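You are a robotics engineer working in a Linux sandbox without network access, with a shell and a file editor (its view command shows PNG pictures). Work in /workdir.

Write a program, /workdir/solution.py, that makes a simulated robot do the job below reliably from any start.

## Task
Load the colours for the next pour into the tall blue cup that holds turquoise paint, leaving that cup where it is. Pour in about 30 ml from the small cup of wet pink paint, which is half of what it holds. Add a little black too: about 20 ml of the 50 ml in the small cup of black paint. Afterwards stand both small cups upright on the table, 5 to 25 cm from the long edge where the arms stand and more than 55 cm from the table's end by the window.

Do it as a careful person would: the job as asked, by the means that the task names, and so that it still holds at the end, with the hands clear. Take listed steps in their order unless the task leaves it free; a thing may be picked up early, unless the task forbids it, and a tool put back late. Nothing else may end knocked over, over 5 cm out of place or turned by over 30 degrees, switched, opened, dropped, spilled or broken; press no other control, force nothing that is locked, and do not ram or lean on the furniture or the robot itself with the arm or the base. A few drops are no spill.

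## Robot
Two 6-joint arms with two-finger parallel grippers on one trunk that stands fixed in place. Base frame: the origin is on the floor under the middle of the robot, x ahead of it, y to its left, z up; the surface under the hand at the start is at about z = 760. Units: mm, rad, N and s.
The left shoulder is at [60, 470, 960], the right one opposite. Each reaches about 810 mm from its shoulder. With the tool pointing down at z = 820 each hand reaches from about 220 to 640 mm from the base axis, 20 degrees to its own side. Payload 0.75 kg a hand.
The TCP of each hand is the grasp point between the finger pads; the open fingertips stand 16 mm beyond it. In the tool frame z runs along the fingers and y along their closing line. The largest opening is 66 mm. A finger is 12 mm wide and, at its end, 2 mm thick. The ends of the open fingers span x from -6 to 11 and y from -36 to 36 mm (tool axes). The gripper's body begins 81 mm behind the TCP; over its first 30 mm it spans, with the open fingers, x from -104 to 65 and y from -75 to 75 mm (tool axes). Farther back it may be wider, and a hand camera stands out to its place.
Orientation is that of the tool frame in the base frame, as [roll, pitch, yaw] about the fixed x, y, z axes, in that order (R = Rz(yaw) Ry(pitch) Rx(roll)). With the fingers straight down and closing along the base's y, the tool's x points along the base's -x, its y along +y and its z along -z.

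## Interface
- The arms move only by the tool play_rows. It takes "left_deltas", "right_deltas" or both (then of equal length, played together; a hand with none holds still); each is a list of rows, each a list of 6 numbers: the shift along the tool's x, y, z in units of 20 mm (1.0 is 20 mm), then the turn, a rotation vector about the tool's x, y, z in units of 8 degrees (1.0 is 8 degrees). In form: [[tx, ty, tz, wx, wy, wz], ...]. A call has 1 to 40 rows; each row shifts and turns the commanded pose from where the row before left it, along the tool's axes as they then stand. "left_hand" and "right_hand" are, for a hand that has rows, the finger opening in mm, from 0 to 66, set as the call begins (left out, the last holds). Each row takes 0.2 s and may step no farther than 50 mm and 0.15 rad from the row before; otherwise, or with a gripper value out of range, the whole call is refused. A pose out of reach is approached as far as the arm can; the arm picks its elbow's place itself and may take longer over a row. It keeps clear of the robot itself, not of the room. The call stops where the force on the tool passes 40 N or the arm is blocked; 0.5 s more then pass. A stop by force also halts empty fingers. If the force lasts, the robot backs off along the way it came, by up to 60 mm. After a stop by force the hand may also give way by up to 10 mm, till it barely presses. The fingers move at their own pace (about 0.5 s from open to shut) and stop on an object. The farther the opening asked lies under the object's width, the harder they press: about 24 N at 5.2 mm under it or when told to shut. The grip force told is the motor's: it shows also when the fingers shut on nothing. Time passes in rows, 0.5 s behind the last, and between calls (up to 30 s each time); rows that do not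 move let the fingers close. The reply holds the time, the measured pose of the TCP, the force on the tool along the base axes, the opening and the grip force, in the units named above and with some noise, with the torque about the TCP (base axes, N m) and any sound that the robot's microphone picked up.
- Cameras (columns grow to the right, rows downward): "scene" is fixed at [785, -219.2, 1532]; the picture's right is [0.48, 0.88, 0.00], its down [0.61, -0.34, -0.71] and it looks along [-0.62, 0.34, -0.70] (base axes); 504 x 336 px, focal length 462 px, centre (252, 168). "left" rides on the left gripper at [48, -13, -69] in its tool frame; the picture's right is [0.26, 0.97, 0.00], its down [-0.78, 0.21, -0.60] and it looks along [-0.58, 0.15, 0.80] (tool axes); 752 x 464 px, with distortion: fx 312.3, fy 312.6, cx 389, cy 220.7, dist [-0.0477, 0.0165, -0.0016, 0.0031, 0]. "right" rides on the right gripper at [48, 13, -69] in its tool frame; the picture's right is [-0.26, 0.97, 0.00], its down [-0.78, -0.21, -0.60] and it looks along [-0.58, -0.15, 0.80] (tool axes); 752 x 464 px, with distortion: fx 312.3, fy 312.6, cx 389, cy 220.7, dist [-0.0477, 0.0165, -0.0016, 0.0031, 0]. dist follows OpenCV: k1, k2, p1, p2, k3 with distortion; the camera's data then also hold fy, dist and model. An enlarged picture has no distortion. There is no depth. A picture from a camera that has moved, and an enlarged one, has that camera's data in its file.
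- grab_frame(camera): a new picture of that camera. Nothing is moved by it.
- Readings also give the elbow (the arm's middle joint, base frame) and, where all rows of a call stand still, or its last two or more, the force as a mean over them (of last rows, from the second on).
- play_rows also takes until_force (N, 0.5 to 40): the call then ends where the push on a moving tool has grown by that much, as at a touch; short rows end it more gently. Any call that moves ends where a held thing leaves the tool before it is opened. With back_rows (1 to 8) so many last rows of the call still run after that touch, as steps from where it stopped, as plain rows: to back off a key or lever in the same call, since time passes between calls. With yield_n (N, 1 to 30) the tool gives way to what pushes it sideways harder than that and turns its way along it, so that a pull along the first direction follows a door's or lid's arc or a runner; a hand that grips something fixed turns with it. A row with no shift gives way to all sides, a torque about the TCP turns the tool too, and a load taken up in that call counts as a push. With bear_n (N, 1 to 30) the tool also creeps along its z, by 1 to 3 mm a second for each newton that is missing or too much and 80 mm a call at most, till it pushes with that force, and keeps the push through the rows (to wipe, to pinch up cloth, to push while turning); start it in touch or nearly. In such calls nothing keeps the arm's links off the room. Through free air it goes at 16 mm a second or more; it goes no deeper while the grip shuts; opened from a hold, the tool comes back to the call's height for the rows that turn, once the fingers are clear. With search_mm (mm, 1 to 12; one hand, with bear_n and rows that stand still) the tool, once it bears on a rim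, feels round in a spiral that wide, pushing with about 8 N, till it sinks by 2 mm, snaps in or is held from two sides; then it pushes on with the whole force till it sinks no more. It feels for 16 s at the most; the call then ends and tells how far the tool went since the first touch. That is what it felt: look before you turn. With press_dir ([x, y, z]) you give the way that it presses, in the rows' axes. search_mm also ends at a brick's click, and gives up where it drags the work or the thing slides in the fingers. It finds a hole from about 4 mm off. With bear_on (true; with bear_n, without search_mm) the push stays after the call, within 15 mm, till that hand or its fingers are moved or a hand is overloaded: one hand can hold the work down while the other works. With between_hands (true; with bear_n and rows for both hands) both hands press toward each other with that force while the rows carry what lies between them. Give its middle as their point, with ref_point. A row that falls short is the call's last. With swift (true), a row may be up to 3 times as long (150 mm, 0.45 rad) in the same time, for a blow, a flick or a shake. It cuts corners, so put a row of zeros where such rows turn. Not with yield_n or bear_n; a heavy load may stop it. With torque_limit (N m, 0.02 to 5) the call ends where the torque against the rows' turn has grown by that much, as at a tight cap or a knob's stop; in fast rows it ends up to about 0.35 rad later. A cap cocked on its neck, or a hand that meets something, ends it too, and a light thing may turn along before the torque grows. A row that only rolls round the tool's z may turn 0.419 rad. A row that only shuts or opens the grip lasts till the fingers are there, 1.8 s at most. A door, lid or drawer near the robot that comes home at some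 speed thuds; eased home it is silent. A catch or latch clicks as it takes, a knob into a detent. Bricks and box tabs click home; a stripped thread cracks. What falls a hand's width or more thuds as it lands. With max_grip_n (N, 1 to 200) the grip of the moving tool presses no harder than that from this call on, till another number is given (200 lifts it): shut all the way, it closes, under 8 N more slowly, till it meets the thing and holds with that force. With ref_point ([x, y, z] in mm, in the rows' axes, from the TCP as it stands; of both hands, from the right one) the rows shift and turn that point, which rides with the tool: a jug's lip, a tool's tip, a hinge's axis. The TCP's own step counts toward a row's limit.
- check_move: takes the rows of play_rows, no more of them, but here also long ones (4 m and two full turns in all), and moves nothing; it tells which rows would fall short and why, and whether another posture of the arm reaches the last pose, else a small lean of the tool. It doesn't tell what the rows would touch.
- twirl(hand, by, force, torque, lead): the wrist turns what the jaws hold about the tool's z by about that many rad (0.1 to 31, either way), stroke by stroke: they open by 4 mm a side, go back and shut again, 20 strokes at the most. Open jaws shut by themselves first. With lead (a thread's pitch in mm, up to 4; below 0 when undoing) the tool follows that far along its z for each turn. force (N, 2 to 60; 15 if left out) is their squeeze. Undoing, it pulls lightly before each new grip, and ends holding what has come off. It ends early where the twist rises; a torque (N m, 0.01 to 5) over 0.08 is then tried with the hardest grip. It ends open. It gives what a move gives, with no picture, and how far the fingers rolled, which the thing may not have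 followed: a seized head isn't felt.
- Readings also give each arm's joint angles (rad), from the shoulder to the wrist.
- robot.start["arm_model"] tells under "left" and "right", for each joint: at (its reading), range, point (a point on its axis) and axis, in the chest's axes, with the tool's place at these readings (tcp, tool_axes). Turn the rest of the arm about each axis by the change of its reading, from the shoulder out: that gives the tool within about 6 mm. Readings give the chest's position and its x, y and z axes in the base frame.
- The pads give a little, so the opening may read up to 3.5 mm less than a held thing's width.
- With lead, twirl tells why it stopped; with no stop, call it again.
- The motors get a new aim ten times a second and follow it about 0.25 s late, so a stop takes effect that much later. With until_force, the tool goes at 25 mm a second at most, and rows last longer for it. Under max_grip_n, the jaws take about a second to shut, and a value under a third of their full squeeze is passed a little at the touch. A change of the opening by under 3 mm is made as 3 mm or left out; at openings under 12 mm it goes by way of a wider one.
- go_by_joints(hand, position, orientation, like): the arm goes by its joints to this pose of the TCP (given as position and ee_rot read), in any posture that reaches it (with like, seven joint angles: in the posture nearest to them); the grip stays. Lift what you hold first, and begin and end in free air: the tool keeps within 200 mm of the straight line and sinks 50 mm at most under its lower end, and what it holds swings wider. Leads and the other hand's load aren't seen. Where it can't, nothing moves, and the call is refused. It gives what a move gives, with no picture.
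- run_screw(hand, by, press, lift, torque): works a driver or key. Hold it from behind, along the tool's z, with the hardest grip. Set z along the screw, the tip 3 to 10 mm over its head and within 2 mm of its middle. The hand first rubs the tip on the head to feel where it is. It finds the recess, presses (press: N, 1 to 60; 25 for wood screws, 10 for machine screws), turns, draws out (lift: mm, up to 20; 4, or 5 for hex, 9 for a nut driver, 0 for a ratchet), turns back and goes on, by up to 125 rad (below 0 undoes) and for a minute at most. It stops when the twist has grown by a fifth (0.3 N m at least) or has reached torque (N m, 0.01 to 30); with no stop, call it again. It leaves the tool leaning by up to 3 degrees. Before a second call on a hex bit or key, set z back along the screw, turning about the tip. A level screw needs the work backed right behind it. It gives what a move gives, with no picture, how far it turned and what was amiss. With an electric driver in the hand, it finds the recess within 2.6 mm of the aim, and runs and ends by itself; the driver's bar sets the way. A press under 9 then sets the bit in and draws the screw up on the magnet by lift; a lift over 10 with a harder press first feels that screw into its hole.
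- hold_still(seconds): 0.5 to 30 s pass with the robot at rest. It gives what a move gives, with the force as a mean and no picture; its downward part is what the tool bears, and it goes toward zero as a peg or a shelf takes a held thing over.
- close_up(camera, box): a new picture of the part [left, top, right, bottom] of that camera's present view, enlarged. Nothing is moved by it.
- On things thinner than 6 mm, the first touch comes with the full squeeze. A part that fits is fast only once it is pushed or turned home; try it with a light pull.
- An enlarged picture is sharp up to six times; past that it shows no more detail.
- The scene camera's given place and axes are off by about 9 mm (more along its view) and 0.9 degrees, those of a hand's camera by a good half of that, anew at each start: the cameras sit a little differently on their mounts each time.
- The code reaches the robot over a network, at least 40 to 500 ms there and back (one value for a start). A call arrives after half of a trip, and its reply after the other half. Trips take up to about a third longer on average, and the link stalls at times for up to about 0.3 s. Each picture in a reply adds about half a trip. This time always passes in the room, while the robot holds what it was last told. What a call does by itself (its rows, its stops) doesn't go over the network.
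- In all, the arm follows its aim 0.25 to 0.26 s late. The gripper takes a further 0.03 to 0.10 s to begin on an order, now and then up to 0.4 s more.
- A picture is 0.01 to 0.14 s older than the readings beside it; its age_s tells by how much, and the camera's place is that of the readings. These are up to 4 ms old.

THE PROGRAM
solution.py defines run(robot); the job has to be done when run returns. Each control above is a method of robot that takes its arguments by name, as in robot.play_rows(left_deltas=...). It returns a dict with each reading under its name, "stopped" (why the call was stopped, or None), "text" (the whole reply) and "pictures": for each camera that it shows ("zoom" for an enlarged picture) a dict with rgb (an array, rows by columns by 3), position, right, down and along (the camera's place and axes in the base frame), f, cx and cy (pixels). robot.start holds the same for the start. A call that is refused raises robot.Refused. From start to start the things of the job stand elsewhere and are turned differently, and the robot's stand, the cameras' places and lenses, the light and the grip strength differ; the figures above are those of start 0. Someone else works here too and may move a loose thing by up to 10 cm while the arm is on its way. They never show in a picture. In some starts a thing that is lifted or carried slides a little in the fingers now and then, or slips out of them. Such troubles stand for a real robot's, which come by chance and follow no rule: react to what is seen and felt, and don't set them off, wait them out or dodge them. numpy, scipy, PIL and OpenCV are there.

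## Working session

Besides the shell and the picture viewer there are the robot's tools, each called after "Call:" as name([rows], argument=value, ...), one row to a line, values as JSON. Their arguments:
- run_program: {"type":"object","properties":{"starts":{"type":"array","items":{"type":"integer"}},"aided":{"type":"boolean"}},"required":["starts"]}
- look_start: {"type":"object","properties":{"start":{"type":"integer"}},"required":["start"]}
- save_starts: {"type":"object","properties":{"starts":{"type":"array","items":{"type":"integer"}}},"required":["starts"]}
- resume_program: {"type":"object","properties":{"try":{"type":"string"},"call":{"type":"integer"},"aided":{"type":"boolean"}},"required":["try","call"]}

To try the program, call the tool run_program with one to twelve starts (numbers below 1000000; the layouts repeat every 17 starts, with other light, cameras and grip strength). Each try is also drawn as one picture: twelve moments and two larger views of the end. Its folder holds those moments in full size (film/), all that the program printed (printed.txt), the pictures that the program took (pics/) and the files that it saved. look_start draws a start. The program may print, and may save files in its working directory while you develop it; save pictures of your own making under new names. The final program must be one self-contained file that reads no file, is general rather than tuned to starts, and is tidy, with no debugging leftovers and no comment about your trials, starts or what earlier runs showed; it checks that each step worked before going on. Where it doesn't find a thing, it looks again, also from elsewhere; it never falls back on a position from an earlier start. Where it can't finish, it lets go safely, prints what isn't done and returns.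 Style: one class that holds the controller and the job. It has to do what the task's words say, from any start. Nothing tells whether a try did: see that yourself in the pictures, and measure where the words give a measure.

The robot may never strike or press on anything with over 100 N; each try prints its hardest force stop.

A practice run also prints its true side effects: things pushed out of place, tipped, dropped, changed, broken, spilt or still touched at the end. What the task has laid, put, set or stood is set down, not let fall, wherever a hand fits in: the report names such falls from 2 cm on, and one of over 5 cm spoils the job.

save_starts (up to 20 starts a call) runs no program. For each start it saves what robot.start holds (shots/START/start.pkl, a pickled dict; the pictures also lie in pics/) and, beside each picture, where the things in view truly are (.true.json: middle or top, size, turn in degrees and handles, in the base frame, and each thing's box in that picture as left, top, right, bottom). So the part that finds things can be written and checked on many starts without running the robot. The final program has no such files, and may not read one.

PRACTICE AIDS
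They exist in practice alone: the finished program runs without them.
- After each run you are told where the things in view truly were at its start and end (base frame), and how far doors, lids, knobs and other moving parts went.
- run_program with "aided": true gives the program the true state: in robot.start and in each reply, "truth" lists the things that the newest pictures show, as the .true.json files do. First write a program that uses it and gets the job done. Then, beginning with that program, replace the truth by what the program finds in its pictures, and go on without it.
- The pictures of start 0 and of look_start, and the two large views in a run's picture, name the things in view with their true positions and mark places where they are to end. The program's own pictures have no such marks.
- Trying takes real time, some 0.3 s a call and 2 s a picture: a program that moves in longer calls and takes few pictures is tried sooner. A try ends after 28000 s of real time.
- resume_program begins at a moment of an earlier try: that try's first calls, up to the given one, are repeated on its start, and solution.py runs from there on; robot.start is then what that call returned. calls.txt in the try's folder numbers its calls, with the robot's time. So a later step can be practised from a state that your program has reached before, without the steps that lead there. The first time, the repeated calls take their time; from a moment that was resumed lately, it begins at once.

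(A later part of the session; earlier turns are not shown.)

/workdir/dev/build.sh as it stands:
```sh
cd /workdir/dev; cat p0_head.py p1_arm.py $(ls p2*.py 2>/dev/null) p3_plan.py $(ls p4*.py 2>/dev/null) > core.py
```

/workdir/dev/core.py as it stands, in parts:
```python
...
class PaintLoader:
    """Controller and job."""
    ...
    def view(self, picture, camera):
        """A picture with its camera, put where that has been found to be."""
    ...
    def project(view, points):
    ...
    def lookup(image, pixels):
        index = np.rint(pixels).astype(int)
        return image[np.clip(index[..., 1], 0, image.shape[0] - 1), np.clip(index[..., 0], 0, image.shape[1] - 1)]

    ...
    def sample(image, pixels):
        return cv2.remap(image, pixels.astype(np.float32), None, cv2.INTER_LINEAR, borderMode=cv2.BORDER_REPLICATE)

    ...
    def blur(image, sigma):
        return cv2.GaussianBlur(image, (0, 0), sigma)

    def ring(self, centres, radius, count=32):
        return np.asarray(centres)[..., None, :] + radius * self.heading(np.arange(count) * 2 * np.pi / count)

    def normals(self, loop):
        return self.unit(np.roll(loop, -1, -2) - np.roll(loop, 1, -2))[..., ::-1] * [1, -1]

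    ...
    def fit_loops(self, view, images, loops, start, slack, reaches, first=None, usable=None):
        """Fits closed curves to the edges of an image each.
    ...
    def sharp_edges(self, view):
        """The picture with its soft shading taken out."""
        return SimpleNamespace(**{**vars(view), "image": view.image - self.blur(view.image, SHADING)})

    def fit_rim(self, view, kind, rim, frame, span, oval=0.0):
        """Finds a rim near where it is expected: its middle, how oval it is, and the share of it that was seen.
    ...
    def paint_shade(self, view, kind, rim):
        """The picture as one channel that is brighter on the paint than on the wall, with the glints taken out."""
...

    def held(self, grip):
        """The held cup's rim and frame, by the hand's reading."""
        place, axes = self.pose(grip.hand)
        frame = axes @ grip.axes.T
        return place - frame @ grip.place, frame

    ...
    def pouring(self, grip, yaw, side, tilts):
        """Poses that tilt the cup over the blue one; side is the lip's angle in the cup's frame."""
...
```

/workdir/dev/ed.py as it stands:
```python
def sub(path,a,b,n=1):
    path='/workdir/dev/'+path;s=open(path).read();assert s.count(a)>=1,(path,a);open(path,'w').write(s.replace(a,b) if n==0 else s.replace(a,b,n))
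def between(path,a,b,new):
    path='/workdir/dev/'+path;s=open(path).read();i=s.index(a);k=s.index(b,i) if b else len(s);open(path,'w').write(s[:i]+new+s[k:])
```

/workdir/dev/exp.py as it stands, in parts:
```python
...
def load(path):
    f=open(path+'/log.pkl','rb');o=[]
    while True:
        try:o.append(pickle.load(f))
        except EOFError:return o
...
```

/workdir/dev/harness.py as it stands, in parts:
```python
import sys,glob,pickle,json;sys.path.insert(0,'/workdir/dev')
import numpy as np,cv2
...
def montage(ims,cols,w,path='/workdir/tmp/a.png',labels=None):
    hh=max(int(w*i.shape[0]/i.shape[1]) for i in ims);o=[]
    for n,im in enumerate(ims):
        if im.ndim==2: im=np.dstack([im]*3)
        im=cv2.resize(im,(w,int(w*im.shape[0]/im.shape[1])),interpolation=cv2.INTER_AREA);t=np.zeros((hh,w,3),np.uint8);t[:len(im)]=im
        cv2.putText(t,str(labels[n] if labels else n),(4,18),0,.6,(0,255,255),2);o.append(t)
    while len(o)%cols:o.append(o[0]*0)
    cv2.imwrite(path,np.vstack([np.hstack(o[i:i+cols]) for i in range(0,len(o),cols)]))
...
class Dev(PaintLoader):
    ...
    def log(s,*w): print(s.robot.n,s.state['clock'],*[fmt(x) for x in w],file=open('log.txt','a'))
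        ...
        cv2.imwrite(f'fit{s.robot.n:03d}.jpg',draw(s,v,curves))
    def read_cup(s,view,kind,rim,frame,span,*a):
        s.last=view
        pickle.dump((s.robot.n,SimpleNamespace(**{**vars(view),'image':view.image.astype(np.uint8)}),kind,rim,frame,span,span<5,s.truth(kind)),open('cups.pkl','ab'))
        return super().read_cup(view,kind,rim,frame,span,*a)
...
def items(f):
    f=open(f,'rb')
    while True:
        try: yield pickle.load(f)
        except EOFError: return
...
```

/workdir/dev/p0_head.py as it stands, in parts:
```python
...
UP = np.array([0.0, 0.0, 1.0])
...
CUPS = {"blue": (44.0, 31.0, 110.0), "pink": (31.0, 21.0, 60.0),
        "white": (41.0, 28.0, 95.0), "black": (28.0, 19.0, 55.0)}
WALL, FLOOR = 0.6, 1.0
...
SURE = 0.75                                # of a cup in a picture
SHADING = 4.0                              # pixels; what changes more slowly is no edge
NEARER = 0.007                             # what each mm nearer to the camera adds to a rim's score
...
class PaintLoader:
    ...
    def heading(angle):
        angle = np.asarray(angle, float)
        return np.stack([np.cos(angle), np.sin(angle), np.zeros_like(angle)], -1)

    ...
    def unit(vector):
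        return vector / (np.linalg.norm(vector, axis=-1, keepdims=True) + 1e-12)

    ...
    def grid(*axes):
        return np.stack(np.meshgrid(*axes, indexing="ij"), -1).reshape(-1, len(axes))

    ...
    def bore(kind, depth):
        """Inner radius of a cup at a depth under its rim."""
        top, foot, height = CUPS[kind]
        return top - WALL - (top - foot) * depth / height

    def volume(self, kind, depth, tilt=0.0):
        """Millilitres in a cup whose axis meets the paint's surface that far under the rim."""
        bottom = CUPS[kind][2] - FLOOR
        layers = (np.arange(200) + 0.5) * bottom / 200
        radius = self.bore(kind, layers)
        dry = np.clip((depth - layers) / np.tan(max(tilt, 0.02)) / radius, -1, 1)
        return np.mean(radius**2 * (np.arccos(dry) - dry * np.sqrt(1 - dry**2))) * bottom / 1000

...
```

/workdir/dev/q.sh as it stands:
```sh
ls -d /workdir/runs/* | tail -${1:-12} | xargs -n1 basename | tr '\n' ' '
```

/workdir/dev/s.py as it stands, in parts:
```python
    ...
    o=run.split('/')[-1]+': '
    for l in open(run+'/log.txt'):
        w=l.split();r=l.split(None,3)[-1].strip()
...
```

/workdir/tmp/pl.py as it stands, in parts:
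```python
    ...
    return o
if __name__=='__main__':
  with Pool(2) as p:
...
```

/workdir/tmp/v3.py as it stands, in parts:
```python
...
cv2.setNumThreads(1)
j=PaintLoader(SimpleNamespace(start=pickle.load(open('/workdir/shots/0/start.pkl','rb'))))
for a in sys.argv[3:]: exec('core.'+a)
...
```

View /workdir/tmp/a.png

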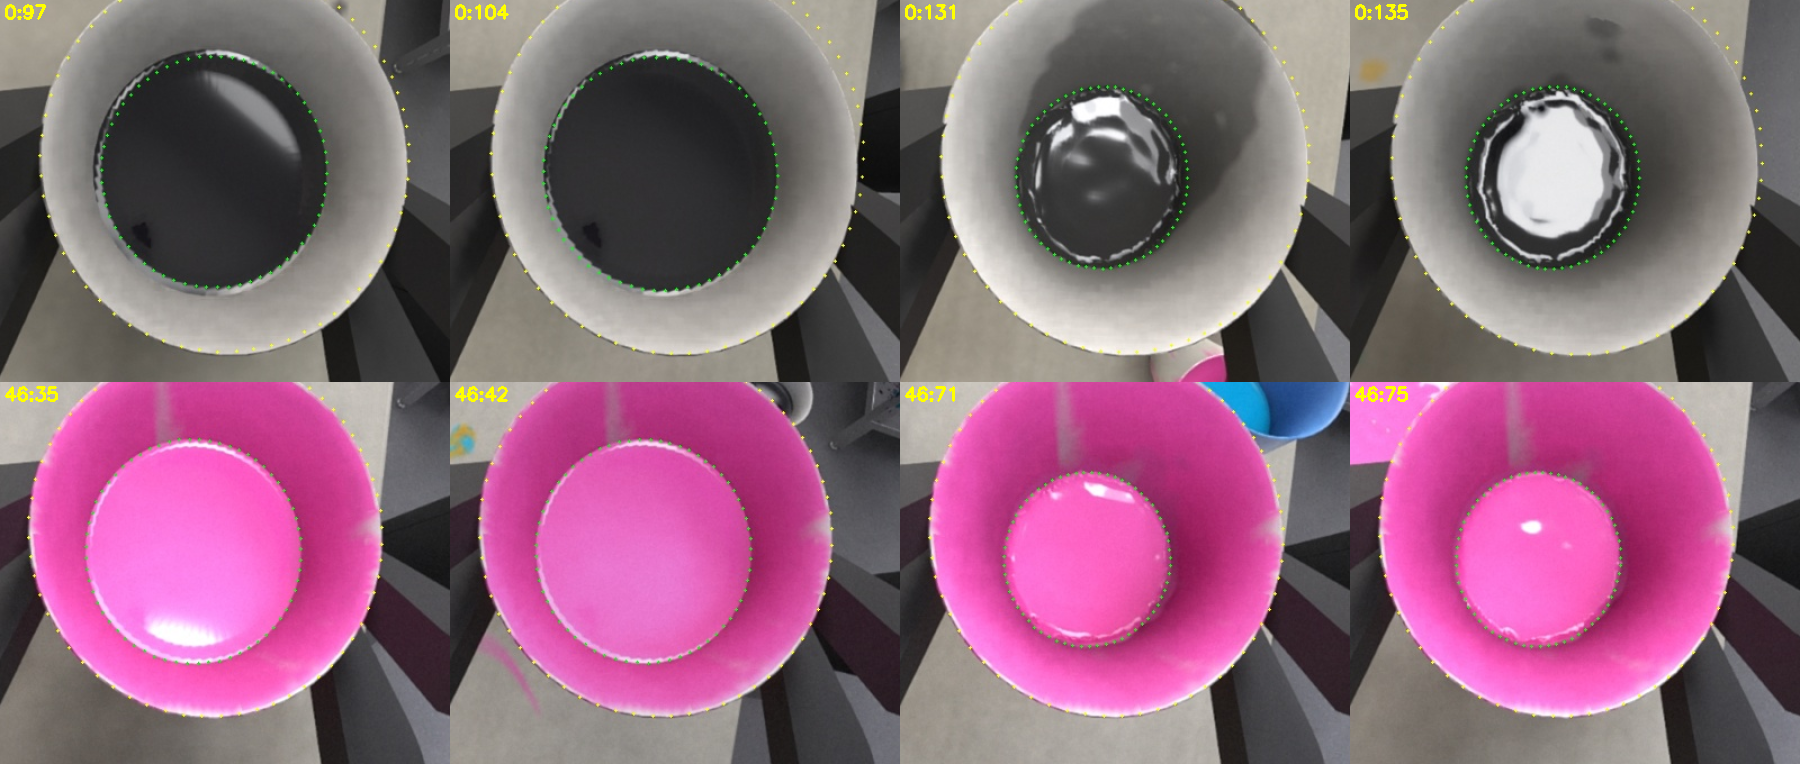

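```bash
cd /workdir; cat > tmp/v4.py <<'E'
import sys;sys.path.insert(0,'/workdir/dev')
from harness import *
import core
from multiprocessing import Pool
cv2.setNumThreads(1)
j=PaintLoader(SimpleNamespace(start=pickle.load(open('/workdir/shots/0/start.pkl','rb'))))
def one(a):
    run,c=a;n,v,kind,rim,fr,span,standing,tr=c;v.image=v.image.astype(np.float32)
    r=j.read_cup(v,kind,rim,fr,span,core.SQUEEZED)
    loops,_,hits,x=j.debug
    v.image=v.image.astype(np.uint8)
    return run[-12:],n,kind,v,r,x,loops,fr
A=[(run,c) for run in sorted(glob.glob('/workdir/runs/01[456]_*')) for c in items(run+'/cups.pkl') if not c[6]]
with Pool(2) as p: R=p.map(one,A)
pickle.dump(R,open('/workdir/tmp/v4.pkl','wb'));print(len(R))
E
python tmp/v4.py; cat > tmp/v5.py <<'E'
import sys;sys.path.insert(0,'/workdir/dev')
from harness import *
j=PaintLoader(SimpleNamespace(start=pickle.load(open('/workdir/shots/0/start.pkl','rb'))))
R=pickle.load(open('/workdir/tmp/v4.pkl','rb'))
def strip(v,edge,w=16,n=400):
    p=j.project(v,edge);t=np.linspace(0,len(p),n,endpoint=False)
    p=np.stack([np.interp(t,np.arange(len(p)),p[:,k],period=len(p)) for k in (0,1)],-1);N=j.normals(p)
    return j.sample(v.image.astype(np.float32),p[None]+N[None]*np.arange(-w,w+1)[:,None,None])
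if __name__=='__main__':
    S=[r for r in R if r[2]==sys.argv[1] and r[0][-2:] in sys.argv[2].split(',') and r[4].paint<(55 if r[2]=='pink' else 43)]
    ims=[]
    for run,n,kind,v,r,x,loops,fr in S:
        s=strip(v,loops[1]);g=s.mean(-1);g=np.clip((g-np.median(g))*3+128,0,255)
        im=np.dstack([cv2.resize(g,None,fx=1,fy=1.5)]*3).astype(np.uint8);im=np.vstack([np.zeros((20,400,3),np.uint8),im]);cv2.putText(im,f'{run[-2:]}:{n} {r.paint:.1f}',(2,15),0,.5,(0,255,255),1);ims.append(im)
    montage(ims,4,400,labels=['']*len(ims));print(len(ims))
E
python tmp/v5.py pink 36,37,44,46,47,48,49
```

```text
397
68
```

View /workdir/tmp/a.png

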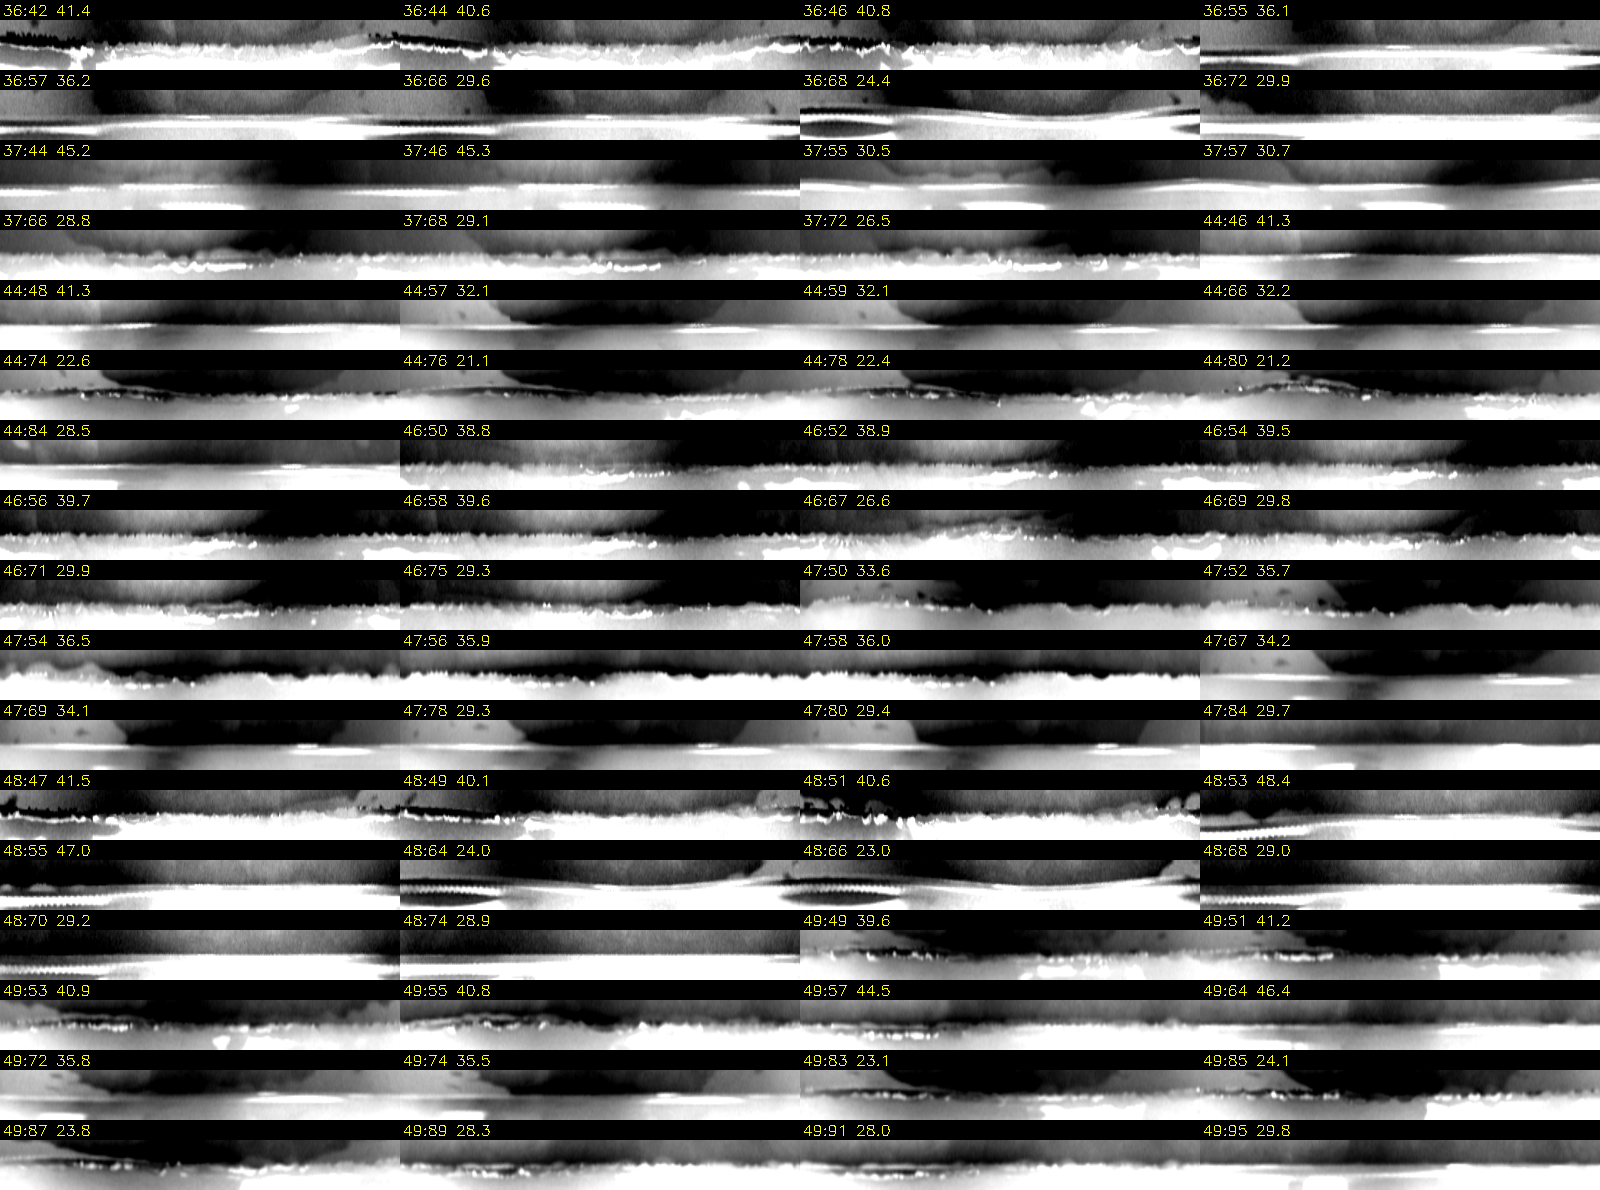

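```bash
cd /workdir/dev; python - <<'E'
from ed import sub,between
between('p2b_cups.py','    def read_cup(','    def held(','''    def read_cup(self, view, kind, rim, frame, span, oval=0.0, wet=None):
        """A small upright cup from close above: its rim's middle, its axis and its millilitres; None if not there.

        The sizes of the rim and of the paint's edge tell how deep the paint lies. Both are oval in a grip.
        The edge is left out around the angle at which the wall is wet from pouring.
        """
        rim, rim_oval, seen = self.fit_rim(view, kind, rim, frame, span, oval)
        if seen < 0.4:
            return None
        top, _, height = CUPS[kind]
        circle = self.ring(np.zeros(3), 1.0, 128)
        shore = circle if wet is None else self.heading(wet + np.linspace(WET, 2 * np.pi - WET, 128))

        def loops(x):
            down = np.array([x[3], x[4], -1]) * x[5]
            return [x[:3] + (top - WALL / 2) * circle * [1 + x[6], 1 - x[6], 1] @ frame.T,
                    x[:3] + (down + self.bore(kind, x[5]) * shore * [1 + x[7], 1 - x[7], 1]) @ frame.T]

        oval = OV(oval, rim_oval)
        shade = self.paint_shade(view, kind, rim)
        rise = np.stack([cv2.Sobel(shade, -1, 1, 0), cv2.Sobel(shade, -1, 0, 1)], -1) / 8
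        step = 1.5 * np.linalg.norm(rim - height / 2 * UP - view.place) / view.focal[0]
        shifts = self.grid(*[np.arange(-6, 6.01, step)] * 2, [0])
        options = []
        for depth in np.arange(0.2 * height, 0.9 * height, 1.5 * step):
            edge = loops(np.array([*rim, 0, 0, depth, rim_oval, oval]))[1]
            pixels = self.project(view, edge[::2])
            moves = self.project(view, edge.mean(0) + shifts) - self.project(view, edge.mean(0))
            score = np.tanh((self.lookup(rise, pixels + moves[:, None]) * self.normals(pixels)).sum(-1) / 4).mean(-1)
            options.append((score.max(), depth, edge + shifts[score.argmax()]))
        sure, depth, edge = max(options, key=lambda option: option[0])
        start = np.array([*rim, 0, 0, depth, rim_oval, oval])
        values, hits = self.fit_loops(view, [self.blur(self.sharp_edges(view).image, 1.0), shade], loops, start,
                                      np.array([5, 5, 5, 0.1, 0.1, 3, 0.02, OVS]), (4, 3, 2.5), [loops(start)[0], edge])
        self.debug = loops(values), [o[:2] for o in options], hits, values
        return SimpleNamespace(rim=values[:3], axis=frame @ self.unit(np.append(-values[3:5], 1)), sure=sure,
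                               paint=self.volume(kind, values[5]))

''')
sub('p0_head.py','SHADING = ','WET=np.radians(70)\nOVS=0.002\nOV=lambda o,r: 1.15*o\nSHADING = ')
E
sh build.sh; cd ..; cat > tmp/v6.py <<'E'
import sys,os;sys.path.insert(0,'/workdir/dev')
from harness import *
import core
from multiprocessing import Pool
cv2.setNumThreads(1)
j=PaintLoader(SimpleNamespace(start=pickle.load(open('/workdir/shots/0/start.pkl','rb'))))
for a in sys.argv[2:]: exec('core.'+a)
R=pickle.load(open('/workdir/tmp/v4.pkl','rb'))
core.PaintLoader.fit_rim=lambda s,v,k,rim,fr,span,o:(rim,s.o,1)
def groups(run):
    """call number -> (side or None, group id)"""
    d=glob.glob('/workdir/runs/*'+run)[0];G={};side=wet=None;g=0
    for l in open(d+'/log.txt' if os.path.exists(d+'/log.txt') else d+'/printed.txt'):
        w=l.replace('[',' ').replace(']',' ').split()
        if len(w)<4: continue
        if w[2]=='plan' and w[3]=='black' and 'b' not in G: wet=None;g+=1;G['b']=1
        if w[2]=='pour': side=np.radians(float(w[-1]))
        if w[2]=='before': wet=side
        if w[2]=='tilt': g+=1
        if w[2]=='held': G[int(w[0])]=(wet,g)
    return G
GG={r:groups(r) for r in {r[0] for r in R}}
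def rough(v,edge):
    p=j.project(v,edge);t=np.linspace(0,len(p)-1,300);p=np.stack([np.interp(t,np.arange(len(p)),p[:,k]) for k in (0,1)],-1);N=j.normals(p)[1:-1];p=p[1:-1]
    s=j.sample(j.blur(v.image.mean(-1),.7),p[None]+N[None]*np.arange(-3,4)[:,None,None])
    along=np.abs(s[:,4:]-2*s[:,2:-2]+s[:,:-4])
    return np.median(along.mean(0))/np.median(np.abs(s[2:]-s[:-2]).mean(0))
def one(a):
    run,n,kind,v,r,x,loops,fr=a;v.image=v.image.astype(np.float32);j.o=x[6];wet,g=GG[run][n]
    q=j.read_cup(v,kind,r.rim,fr,13,core.SQUEEZED,wet)
    return run,n,g,r.paint,q.paint,q.sure,rough(v,j.debug[0][1]),j.debug[3]
with Pool(2) as p: O=p.map(one,[r for r in R if r[2]==sys.argv[1]])
last=(0,0)
for run,n,g,a,b,s,ro,x in O:
    if run!=last[0]: print('\n'+run[-2:],end=': ')
    elif g!=last[1]: print(end='| ')
    last=run,g;print('%.1f:%d'%(b,ro*100),end=' ')
print();pickle.dump(O,open('/workdir/tmp/v6.pkl','wb'))
E
time python tmp/v6.py pink
```

```text
Traceback (most recent call last):
  File "/workdir/tmp/v6.py", line 22, in <module>
    GG={r:groups(r) for r in {r[0] for r in R}}
          ~~~~~~^^^
  File "/workdir/tmp/v6.py", line 12, in groups
    d=glob.glob('/workdir/runs/*'+run)[0];G={};side=wet=None;g=0
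      ~~~~~~~~~~~~~~~~~~~~~~~~~~~~~~~~^^^
IndexError: list index out of range

real	0m0.813s
user	0m0.679s
sys	0m0.289s
```

```bash
cd /workdir; ls; ls dev; ls tmp; wc -l dev/*.py
```

```text
dev
old
pics
runs
shots
solution.py
start0
tmp
__pycache__
build.sh
core.py
ed.py
exp.py
f.py
fric.py
gauge.py
harness.py
kin.py
m.py
p0_head.py
p1_arm.py
p2a_pic.py
p2b_cups.py
p2c_survey.py
p3_plan.py
p4_job.py
q.sh
s.py
vis.py
a.png
b.png
best.py
cam.py
e1.py
e2.py
feas.py
fing.py
fr.py
geo.py
lefts.png
mont.py
mont2.py
pl.py
r1.py
rights.png
scenes0.png
scenes1.png
t1.py
t2.py
t3.py
t4.py
t5.py
t6.py
t7.py
t8.py
t9.py
tips.py
tr.py
tri.py
u1.py
u2.py
u3.py
u4.py
v1.py
v2.py
v3.pkl
v3.py
v4.pkl
v4.py
v5.py
v6.py
w1.py
  1315 dev/core.py
     4 dev/ed.py
    51 dev/exp.py
     5 dev/f.py
    21 dev/fric.py
    22 dev/gauge.py
   107 dev/harness.py
    34 dev/kin.py
    10 dev/m.py
   170 dev/p0_head.py
   111 dev/p1_arm.py
   140 dev/p2a_pic.py
   151 dev/p2b_cups.py
   154 dev/p2c_survey.py
   170 dev/p3_plan.py
   419 dev/p4_job.py
    12 dev/s.py
   105 dev/vis.py
  3001 total
```

```bash
cd /workdir; cat dev/p0_head.py dev/p1_arm.py dev/p2a_pic.py
```

```text
"""Pours measured amounts of pink and black paint into the tall blue cup.

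Each small cup is gripped from the side with the hand camera above it, so that the camera
sees the paint's edge on the cup's wall. That edge tells how much has been poured.
"""
import itertools
from types import SimpleNamespace

import cv2
import numpy as np
from scipy.optimize import brentq, least_squares
from scipy.spatial.transform import Rotation

UP = np.array([0.0, 0.0, 1.0])
TABLE_Z = 760.0

# Cups: outer radius at the rim, outer radius at the foot, height (mm).
CUPS = {"blue": (44.0, 31.0, 110.0), "pink": (31.0, 21.0, 60.0),
        "white": (41.0, 28.0, 95.0), "black": (28.0, 19.0, 55.0)}
WALL, FLOOR = 0.6, 1.0
AMOUNTS = {"pink": 30.0, "black": 20.0}    # ml to pour, in this order
FROM_EDGE = (50.0, 250.0)                  # where the small cups are to stand
FROM_END = 550.0

# The arm: link lengths, and the upper arm's lean at zero. Angles have the right arm's signs.
UPPER_ARM, FOREARM, WRIST, LEAN = 305.9, 300.0, 200.0, 0.1958
# How far a joint's command has to lead the joint before it moves down or up (rad),
# and what each mm of the wrist's reach adds to that at the shoulder.
LEADS = np.array([[-4, -2, -16, -6, -3, -4], [4, 8, 2, 6, 5, 5]]) / 1000
LEADS_BY_REACH = np.outer([-0.092, -0.026], np.eye(6)[1]) / 1000
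STAND = np.array([[-220.0, -620.0, 770.0], [180.0, 620.0, 838.0]])    # the plate under the arms
LAYERS = (0.0, 60.0, 125.0, 250.0)         # heights of the map of what stands on the table
MAP_CORNER, MAP_CELL, MAP_SHAPE = np.array([-900.0, -100.0]), 5.0, (360, 180)    # along and across the table
LOOKOUT_Z = 1110.0
PANS = (0, 0.6, -0.6)
SURE = 0.75                                # of a cup in a picture
WET=np.radians(70)
OVS=0.002
OV=lambda o,r: 1.15*o
SHADING = 4.0                              # pixels; what changes more slowly is no edge
NEARER = 0.007                             # what each mm nearer to the camera adds to a rim's score
PARKED = np.array([220.0, 0.0, 150.0])    # from the shoulder

OPEN = 66.0
GRIP_FORCE = 10.0
SQUEEZED = 0.022                           # how oval that makes a cup
GRIP_DEPTH = 21.0                          # of the pads under the rim
GRIP_PAST_MIDDLE = 2.0
PAD_MIDDLE = 4.5                           # of the fingers along the tool's x
# The open hand's way to a cup, from where it grips: forward, sideways, up.
STAGES = np.array([[-15, 0, 270], [-15, 0, 150], [-20, 0, 56], [-38, 0, 44], [-38, 0, 4], [0, 0, 0]], float)
HIGH, LOW, OVER, BACK, BEHIND, AROUND = range(len(STAGES))
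CARRY_HEIGHT = 150.0                       # of a carried cup's foot over the table
LIP_PAST_MIDDLE = 3.0
POUR_GAP = 20.0                            # between the blue rim and what is over it
TILTS = np.radians([0, 10, 20, 30, 38, 46, 54, 62, 68])
GRIP_SLOPES = (52, 46, 58)                 # of the fingers under the level, in degrees; the first is the best
YAWS = np.radians(np.arange(-180, 180, 5))
TIGHT = 0.2                                # a cup is first put elsewhere if pouring it would be less easy than this
POUR_SIDES = np.radians([-45, -30, -15, 0, 15, 30, 45])    # of the lip, from straight ahead of the fingers
PEEK_BEARINGS = np.radians([-60, 60])      # where a hand's camera sees past the held cup
PEEK_DISTANCE = 110.0
MOVED = 35.0                               # a cup that far from where it was seen has been moved
CLOSE_ENOUGH = 2.0                         # ml
ATTEMPTS = 12
CLING = np.radians(3)                      # paint needs about that much more tilt than water


class PaintLoader:
    """Controller and job."""

    class Trouble(Exception):
        """A step didn't work."""

    def __init__(self, robot):
        self.robot = robot
        self.state = dict(robot.start)
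        chest = np.array(self.state["chest position"])
        model = self.state["arm_model"]
        self.shoulder = {hand: chest + model[hand]["point"][1] for hand in model}
        self.limits = np.array(model["right"]["range"])[[0, 1, 3, 4, 5, 6]].T
        self.command = {hand: self.reading(hand) for hand in model}
        self.level = {hand: np.eye(3) for hand in model}    # turns a hand's reading into its true axes
        self.mount = {hand: np.zeros(3) for hand in model}    # its camera's true place less the told one
        self.mount_sure = dict.fromkeys(model, 0.5)
        self.shift = np.zeros(3)    # brings what the scene camera sees to where the hands find it
        self.rims = {}              # cup: middle of its rim
        self.table = None           # its long edge, and the place of its end along that
        self.clutter = []           # heights, each with a map of the distance to things that tall
        self.grip = None            # how a cup is held
        self.held_at_first = {}     # ml in a small cup before any pouring
        self.poured = dict.fromkeys(AMOUNTS, 0.0)

    # ------------------------------------------------------------------ geometry

    @staticmethod
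    def turn(axis, angle):
        """Rotation matrices about the base's x (0), y (1) or z (2)."""
        angle = np.asarray(angle, float)
        vector = angle.reshape(-1, 1) * np.eye(3)[axis]
        return Rotation.from_rotvec(vector).as_matrix().reshape(angle.shape + (3, 3))

    @staticmethod
    def heading(angle):
        angle = np.asarray(angle, float)
        return np.stack([np.cos(angle), np.sin(angle), np.zeros_like(angle)], -1)

    @staticmethod
    def yaw_of(frame):
        return np.arctan2(frame[1, 0], frame[0, 0])

    @staticmethod
    def wrap(angle):
        return (angle + np.pi) % (2 * np.pi) - np.pi

    @staticmethod
    def unit(vector):
        return vector / (np.linalg.norm(vector, axis=-1, keepdims=True) + 1e-12)

    @staticmethod
    def grid(*axes):
        return np.stack(np.meshgrid(*axes, indexing="ij"), -1).reshape(-1, len(axes))

    def onto(self, a, b):
        """The smallest rotation that takes direction a to direction b."""
        cross = np.cross(a, b)
        angle = np.arctan2(np.linalg.norm(cross), a @ b)
        return Rotation.from_rotvec(self.unit(cross) * angle).as_matrix()

    def inverse(self, hand, places, axes, branch):
        """Joint angles for tool poses; branch is the sign of the wrist's bend."""
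        reach = places - WRIST * axes[..., 2] - self.shoulder[hand]
        span = np.linalg.norm(reach, axis=-1)
        swing = np.arctan2(reach[..., 1], reach[..., 0])
        bend = np.arccos(np.clip((span**2 - UPPER_ARM**2 - FOREARM**2) / (2 * UPPER_ARM * FOREARM), -1, 1))
        lean = (np.arctan2(np.hypot(reach[..., 0], reach[..., 1]), reach[..., 2])
                - np.arctan2(FOREARM * np.sin(bend), UPPER_ARM + FOREARM * np.cos(bend)))
        rest = np.swapaxes(self.turn(2, swing) @ self.turn(1, lean + bend), -1, -2) @ axes
        return np.stack([swing, lean - LEAN, bend + LEAN,
                         np.arctan2(branch * rest[..., 1, 2], branch * rest[..., 0, 2]),
                         branch * np.arccos(np.clip(rest[..., 2, 2], -1, 1)),
                         np.arctan2(branch * rest[..., 2, 1], -branch * rest[..., 2, 0])], -1)

    def forward(self, hand, q):
        """TCP, tool axes and elbow for joint angles."""
        swing = self.turn(2, q[..., 0])
        elbow = self.shoulder[hand] + UPPER_ARM * (swing @ self.turn(1, q[..., 1] + LEAN))[..., 2]
        forearm = swing @ self.turn(1, q[..., 1] + q[..., 2])
        axes = forearm @ self.turn(2, q[..., 3]) @ self.turn(1, q[..., 4]) @ self.turn(2, q[..., 5])
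        return elbow + FOREARM * forearm[..., 2] + WRIST * axes[..., 2], axes, elbow

    @staticmethod
    def bore(kind, depth):
        """Inner radius of a cup at a depth under its rim."""
        top, foot, height = CUPS[kind]
        return top - WALL - (top - foot) * depth / height

    def volume(self, kind, depth, tilt=0.0):
        """Millilitres in a cup whose axis meets the paint's surface that far under the rim."""
        bottom = CUPS[kind][2] - FLOOR
        layers = (np.arange(200) + 0.5) * bottom / 200
        radius = self.bore(kind, layers)
        dry = np.clip((depth - layers) / np.tan(max(tilt, 0.02)) / radius, -1, 1)
        return np.mean(radius**2 * (np.arccos(dry) - dry * np.sqrt(1 - dry**2))) * bottom / 1000

    def tilt_keeping(self, kind, millilitres):
        """The tilt at which so much paint stays behind the lip."""
        lip = self.bore(kind, 0)
        return brentq(lambda tilt: self.volume(kind, lip * np.tan(tilt), tilt) - np.clip(millilitres, 3, 85), 0.03, 1.5)

    # ------------------------------------------------------------------ the arms

    def act(self, name, **arguments):
        try:
            reply = getattr(self.robot, name)(**arguments)
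        except self.robot.Refused as refusal:
            raise self.Trouble(f"{name} was refused: {refusal}") from None
        self.state.update(reply)
        return reply

    def reading(self, hand):
        return (np.array(self.state[hand + "_position"], float),
                Rotation.from_euler("xyz", self.state[hand + "_ee_rot"]).as_matrix())

    def pose(self, hand):
        place, axes = self.reading(hand)
        return place, self.level[hand] @ axes

    def branch(self, hand):
        return 1 if self.state[hand + "_joint angles"][5] >= 0 else -1

    @staticmethod
    def rows(start, places, axes):
        """The steps of play_rows that lead from a pose through these poses."""
        places = np.concatenate([start[0][None], places])
        axes = np.concatenate([start[1][None], axes])
        back = np.swapaxes(axes[:-1], 1, 2)
        shifts = (back @ np.diff(places, axis=0)[..., None])[..., 0]
        turns = np.degrees(Rotation.from_matrix(back @ axes[1:]).as_rotvec())
        return np.hstack([shifts / 20, turns / 8]).tolist()

    def play(self, hand, rows, **options):
        for first in range(0, len(rows), 40):
            reply = self.act("play_rows", **{hand + "_deltas": rows[first:first + 40]}, **options)
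            if reply["stopped"] or "out of reach" in reply["text"]:
                self.command[hand] = self.reading(hand)
                raise self.Trouble(f"the {hand} hand didn't get there: {reply['stopped'] or 'out of reach'}")

    def follow(self, hand, places, axes, speed=100.0, spin=25.0):
        """Moves through poses at so many mm and degrees a second, leading each joint by its friction."""
        here = self.reading(hand)
        places = np.concatenate([here[0][None], np.reshape(places, (-1, 3))])
        axes = np.concatenate([here[1][None], self.level[hand].T @ np.reshape(axes, (-1, 3, 3))])
        turns = Rotation.from_matrix(np.swapaxes(axes[:-1], 1, 2) @ axes[1:]).as_rotvec()
        seconds = np.maximum(np.linalg.norm(np.diff(places, axis=0), axis=1) / speed,
                             np.degrees(np.linalg.norm(turns, axis=1)) / spin)
        seconds = np.concatenate([[0], np.cumsum(seconds + 1e-6)])
        count = int(np.ceil(seconds[-1] / 0.2)) + 1
        pace = np.minimum(np.minimum(np.arange(count), np.arange(count)[::-1]) + 1, 2)
        at = np.interp(np.cumsum(pace) / pace.sum() * seconds[-1], seconds, np.arange(len(seconds)))
        leg = np.minimum(at.astype(int), len(turns) - 1)
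        part = (at - leg)[:, None]
        branch = self.branch(hand)
        wanted = self.inverse(hand, places[leg] + part * (places[leg + 1] - places[leg]),
                              axes[leg] @ Rotation.from_rotvec(part * turns[leg]).as_matrix(), branch)
        before = self.inverse(hand, *here, branch)
        lead = np.clip(self.inverse(hand, *self.command[hand], branch) - before, -0.08, 0.08)
        commands = []
        for q in wanted:
            down, up = LEADS + LEADS_BY_REACH * (UPPER_ARM * np.sin(q[1] + LEAN) + FOREARM * np.sin(q[1] + q[2]))
            needed = np.where(q > before, np.maximum(lead, up), np.minimum(lead, down))
            lead = lead + (needed - lead) * np.minimum(np.abs(q - before) / 0.004, 0.7)
            commands.append(q + lead)
            before = q
        places, axes, _ = self.forward(hand, np.array(commands))
        rows = self.rows(self.command[hand], places, axes)
        self.command[hand] = (places[-1], axes[-1])
        self.play(hand, rows)

    def settle(self, hand, place, axes, within=3.0, tries=2):
        """Corrects what the soft joints have left over."""
        for _ in range(tries):
            here, facing = self.pose(hand)
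            off = Rotation.from_matrix(facing.T @ axes).magnitude()
            if np.linalg.norm(here - place) < within and off < 0.01 * within:
                return
            self.follow(hand, place, axes, speed=40.0)

    def swing(self, hand, place, axes, branch=1, detour=True):
        """Takes an empty hand to a pose high over the table, in any posture."""
        self.level[hand] = np.eye(3)
        q = self.inverse(hand, place, axes, branch) * ([-1, 1, 1, -1, 1, -1] if hand == "left" else 1)
        try:
            reply = self.act("go_by_joints", hand=hand, position=place.tolist(), like=np.insert(q, 2, 0).tolist(),
                             orientation=Rotation.from_matrix(axes).as_euler("xyz").tolist())
        except self.Trouble:
            if not detour:
                raise
            angles = [self.inverse(hand, *pose, 1)[0] for pose in (self.reading(hand), (place, axes))]
            midway = self.turn(2, np.mean(angles))
            self.swing(hand, self.shoulder[hand] + midway @ PARKED, midway @ self.turn(1, np.pi), detour=False)
            return self.swing(hand, place, axes, branch, detour=False)
        self.command[hand] = self.reading(hand) if reply["stopped"] else (place, axes)
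        if reply["stopped"]:
            raise self.Trouble(f"the {hand} arm was stopped: {reply['stopped']}")

    def park(self, hand):
        place, axes = self.shoulder[hand] + PARKED, self.turn(1, np.pi)
        if np.linalg.norm(self.pose(hand)[0] - place) > 30:
            self.swing(hand, place, axes)

    def make_way(self, hand):
        for other in set(self.shoulder) - {hand}:
            self.park(other)

    def fingers(self, hand, opening, rows=4):
        self.play(hand, [[0.0] * 6] * rows, **{hand + "_hand": float(opening)}, max_grip_n=GRIP_FORCE)

    def wait(self, seconds):
        self.act("hold_still", seconds=float(seconds))

    # ------------------------------------------------------------------ pictures

    def view(self, picture, camera):
        """A picture with its camera, put where that has been found to be."""
        u, _, v = np.linalg.svd([picture["right"], picture["down"], picture["along"]])
        view = SimpleNamespace(image=np.asarray(picture["rgb"], np.float32), lens=picture.get("dist"),
                               focal=np.array([picture["f"], picture.get("fy", picture["f"])]),
                               centre=np.array([picture["cx"], picture["cy"]]) - 0.5,
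                               place=np.array(picture["position"], float), axes=u @ v)
        if camera == "scene":
            view.place += self.shift
        else:
            place, axes = self.reading(camera)
            offset = view.place - place + axes @ self.mount[camera]
            view.place = place + self.level[camera] @ offset
            view.axes = view.axes @ self.level[camera].T
        return view

    def look(self, camera):
        picture = self.act("grab_frame", camera=camera)["pictures"][camera]
        if camera != "scene" and self.mount_sure[camera] < 0.95 and self.state[camera + "_width"] > OPEN - 1:
            self.find_mount(camera, self.view(picture, camera))
        return self.view(picture, camera)

    def enlarge(self, camera, view, around, radius):
        """A closer picture of a ring that a view shows."""
        pixels = self.project(view, self.ring(around, radius))
        box = np.clip([pixels.min(0), pixels.max(0)], 0, view.image.shape[1::-1])
        reply = self.act("close_up", camera=camera, box=box.astype(int).ravel().tolist())
        return self.view(reply["pictures"]["zoom"], camera)

    def find_mount(self, hand, view):
        """Finds where a hand's camera truly sits from the outline of the open fingertips."""
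        tip = np.array([[-0.7, 33, 16], [9.3, 33, 16], [9.3, 34.6, 16]])
        ends = np.array([[tip[0], [-5.5, 33, -9]], tip[:2], [tip[2], [14.35, 45.4, -9]]])
        ends = np.concatenate([ends, ends * [1, -1, 1]])
        place, axes = self.pose(hand)
        outline = place + np.linspace(ends[:, 0], ends[:, 1], 14, axis=1)[:, 1:-1] @ axes.T
        pixels = self.project(view, outline)
        out = self.unit(pixels[:, -1] - pixels[:, 0])[:, ::-1] * [1, -1]
        middles = np.repeat(pixels.reshape(2, -1, 2).mean(1), 3, 0)
        out = np.repeat(out * np.sign((out * (pixels.mean(1) - middles)).sum(1))[:, None], 12, 0)
        light, offset = self.blur(view.image.max(-1), 1.0), np.zeros(3)
        for span, step, apart in ((12, 1.0, 3.0), (1.5, 0.25, 1.2)):
            offsets = offset + self.grid(*[np.arange(-span, span + 0.01, step)] * 3)
            pixels = self.project(view, outline.reshape(-1, 3) - offsets[:, None])
            outer, inner = self.sample(light, pixels + apart * out), self.sample(light, pixels - apart * out)
            contrast = np.clip((outer - inner) / (outer + inner + 10), -0.2, 0.5)
            best = contrast.mean(1).argmax()
            offset, sure = offsets[best], np.mean(contrast[best] > 0.08)
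        if sure > self.mount_sure[hand]:
            self.mount[hand], self.mount_sure[hand] = self.mount[hand] + offset @ axes, sure

    @staticmethod
    def project(view, points):
        local = (points - view.place) @ view.axes.T
        x, y = np.moveaxis(local[..., :2] / np.maximum(local[..., 2:], 1e-3), -1, 0)
        if view.lens is not None:
            k1, k2, p1, p2, k3 = view.lens
            r = np.minimum(x * x + y * y, 4)
            x, y = x * k + 2 * p1 * x * y + p2 * (r + 2 * x * x), y * k + p1 * (r + 2 * y * y) + 2 * p2 * x * y
        return np.clip(view.centre + view.focal * np.stack([x, y], -1), -1e4, 1e4)

    @staticmethod
    def within(view, pixels, margin=2):
        return ((pixels > margin) & (pixels < np.array(view.image.shape[1::-1]) - 1 - margin)).all(-1)

    @staticmethod
    def lookup(image, pixels):
        index = np.rint(pixels).astype(int)
        return image[np.clip(index[..., 1], 0, image.shape[0] - 1), np.clip(index[..., 0], 0, image.shape[1] - 1)]

    @staticmethod
    def sample(image, pixels):
        return cv2.remap(image, pixels.astype(np.float32), None, cv2.INTER_LINEAR, borderMode=cv2.BORDER_REPLICATE)

    @staticmethod
    def blur(image, sigma):
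        return cv2.GaussianBlur(image, (0, 0), sigma)

    def ring(self, centres, radius, count=32):
        return np.asarray(centres)[..., None, :] + radius * self.heading(np.arange(count) * 2 * np.pi / count)

    def normals(self, loop):
        return self.unit(np.roll(loop, -1, -2) - np.roll(loop, 1, -2))[..., ::-1] * [1, -1]

    def edge_field(self, view, sigma, floor=2.0):
        """The direction of the picture's edges as a doubled angle, of length near 1 where they are clear."""
        smooth = self.blur(view.image, max(0.6, sigma / 2))
        gx, gy = cv2.Sobel(smooth, -1, 1, 0) / 8, cv2.Sobel(smooth, -1, 0, 1) / 8
        tensor = self.blur(np.stack([gx * gx - gy * gy, 2 * gx * gy, gx * gx + gy * gy], -1).mean(2), sigma)
        return tensor[..., :2] / (tensor[..., 2:] + floor**2)

    def loop_score(self, view, field, loops):
        """How well each point of closed curves lies along an edge."""
        pixels = self.project(view, loops)
        nx, ny = np.moveaxis(self.normals(pixels), -1, 0)
        edge = self.lookup(field, pixels)
        return (edge[..., 0] * (nx * nx - ny * ny) + edge[..., 1] * 2 * nx * ny) * self.within(view, pixels)

    def edges_near(self, view, image, loop, reach):
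        """The strongest edge across each point of a closed curve: its pixel, normal and weight.

        In an image of one channel only edges count that are brighter inside the curve.
        """
        pixels = self.project(view, loop)
        normals = self.normals(pixels)[:, None]
        steps = np.linspace(-reach, reach, 41)
        across = pixels[:, None] + normals * steps[:, None]
        along = normals[..., ::-1] * [1, -1]
        change = sum(self.sample(image, across + normals / 2 + k * along)
                     - self.sample(image, across - normals / 2 + k * along) for k in (-2, 0, 2)) / 3
        strength = change if image.ndim == 2 else np.sqrt((change**2).mean(-1))
        best = (strength * np.exp(-0.5 * (steps / reach)**2)).argmax(1)
        each = np.arange(len(best))
        weight = np.clip(strength[each, best] / 3 - 0.3, 0, 1) * (best > 0) * (best < 40)
        return across[each, best], normals[:, 0], weight * self.within(view, pixels, reach)

    def fit_loops(self, view, images, loops, start, slack, reaches, first=None, usable=None):
        """Fits closed curves to the edges of an image each.

        Returns their parameters and, for each curve, the share of its visible part that lies on an edge.
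        """
        values, curves = start, first or loops(start)
        for reach in reaches:
            edges = [self.edges_near(view, image, curve, reach) for image, curve in zip(images, curves)]
            found, normals, weight = map(np.array, zip(*edges))
            if usable is not None:
                weight = weight * self.lookup(usable, found)

            def misses(x):
                return ((self.project(view, np.array(loops(x))) - found) * normals).sum(-1)

            values = least_squares(lambda x: np.append(misses(x) * weight, (x - start) / slack), values,
                                   loss="cauchy", f_scale=0.8, x_scale=slack, max_nfev=20).x
            curves = loops(values)
        hits = (np.abs(misses(values)) < 1.5) & (weight > 0.3)
        return values, hits.mean(1) / np.maximum(self.within(view, found).mean(1), 0.6)
```

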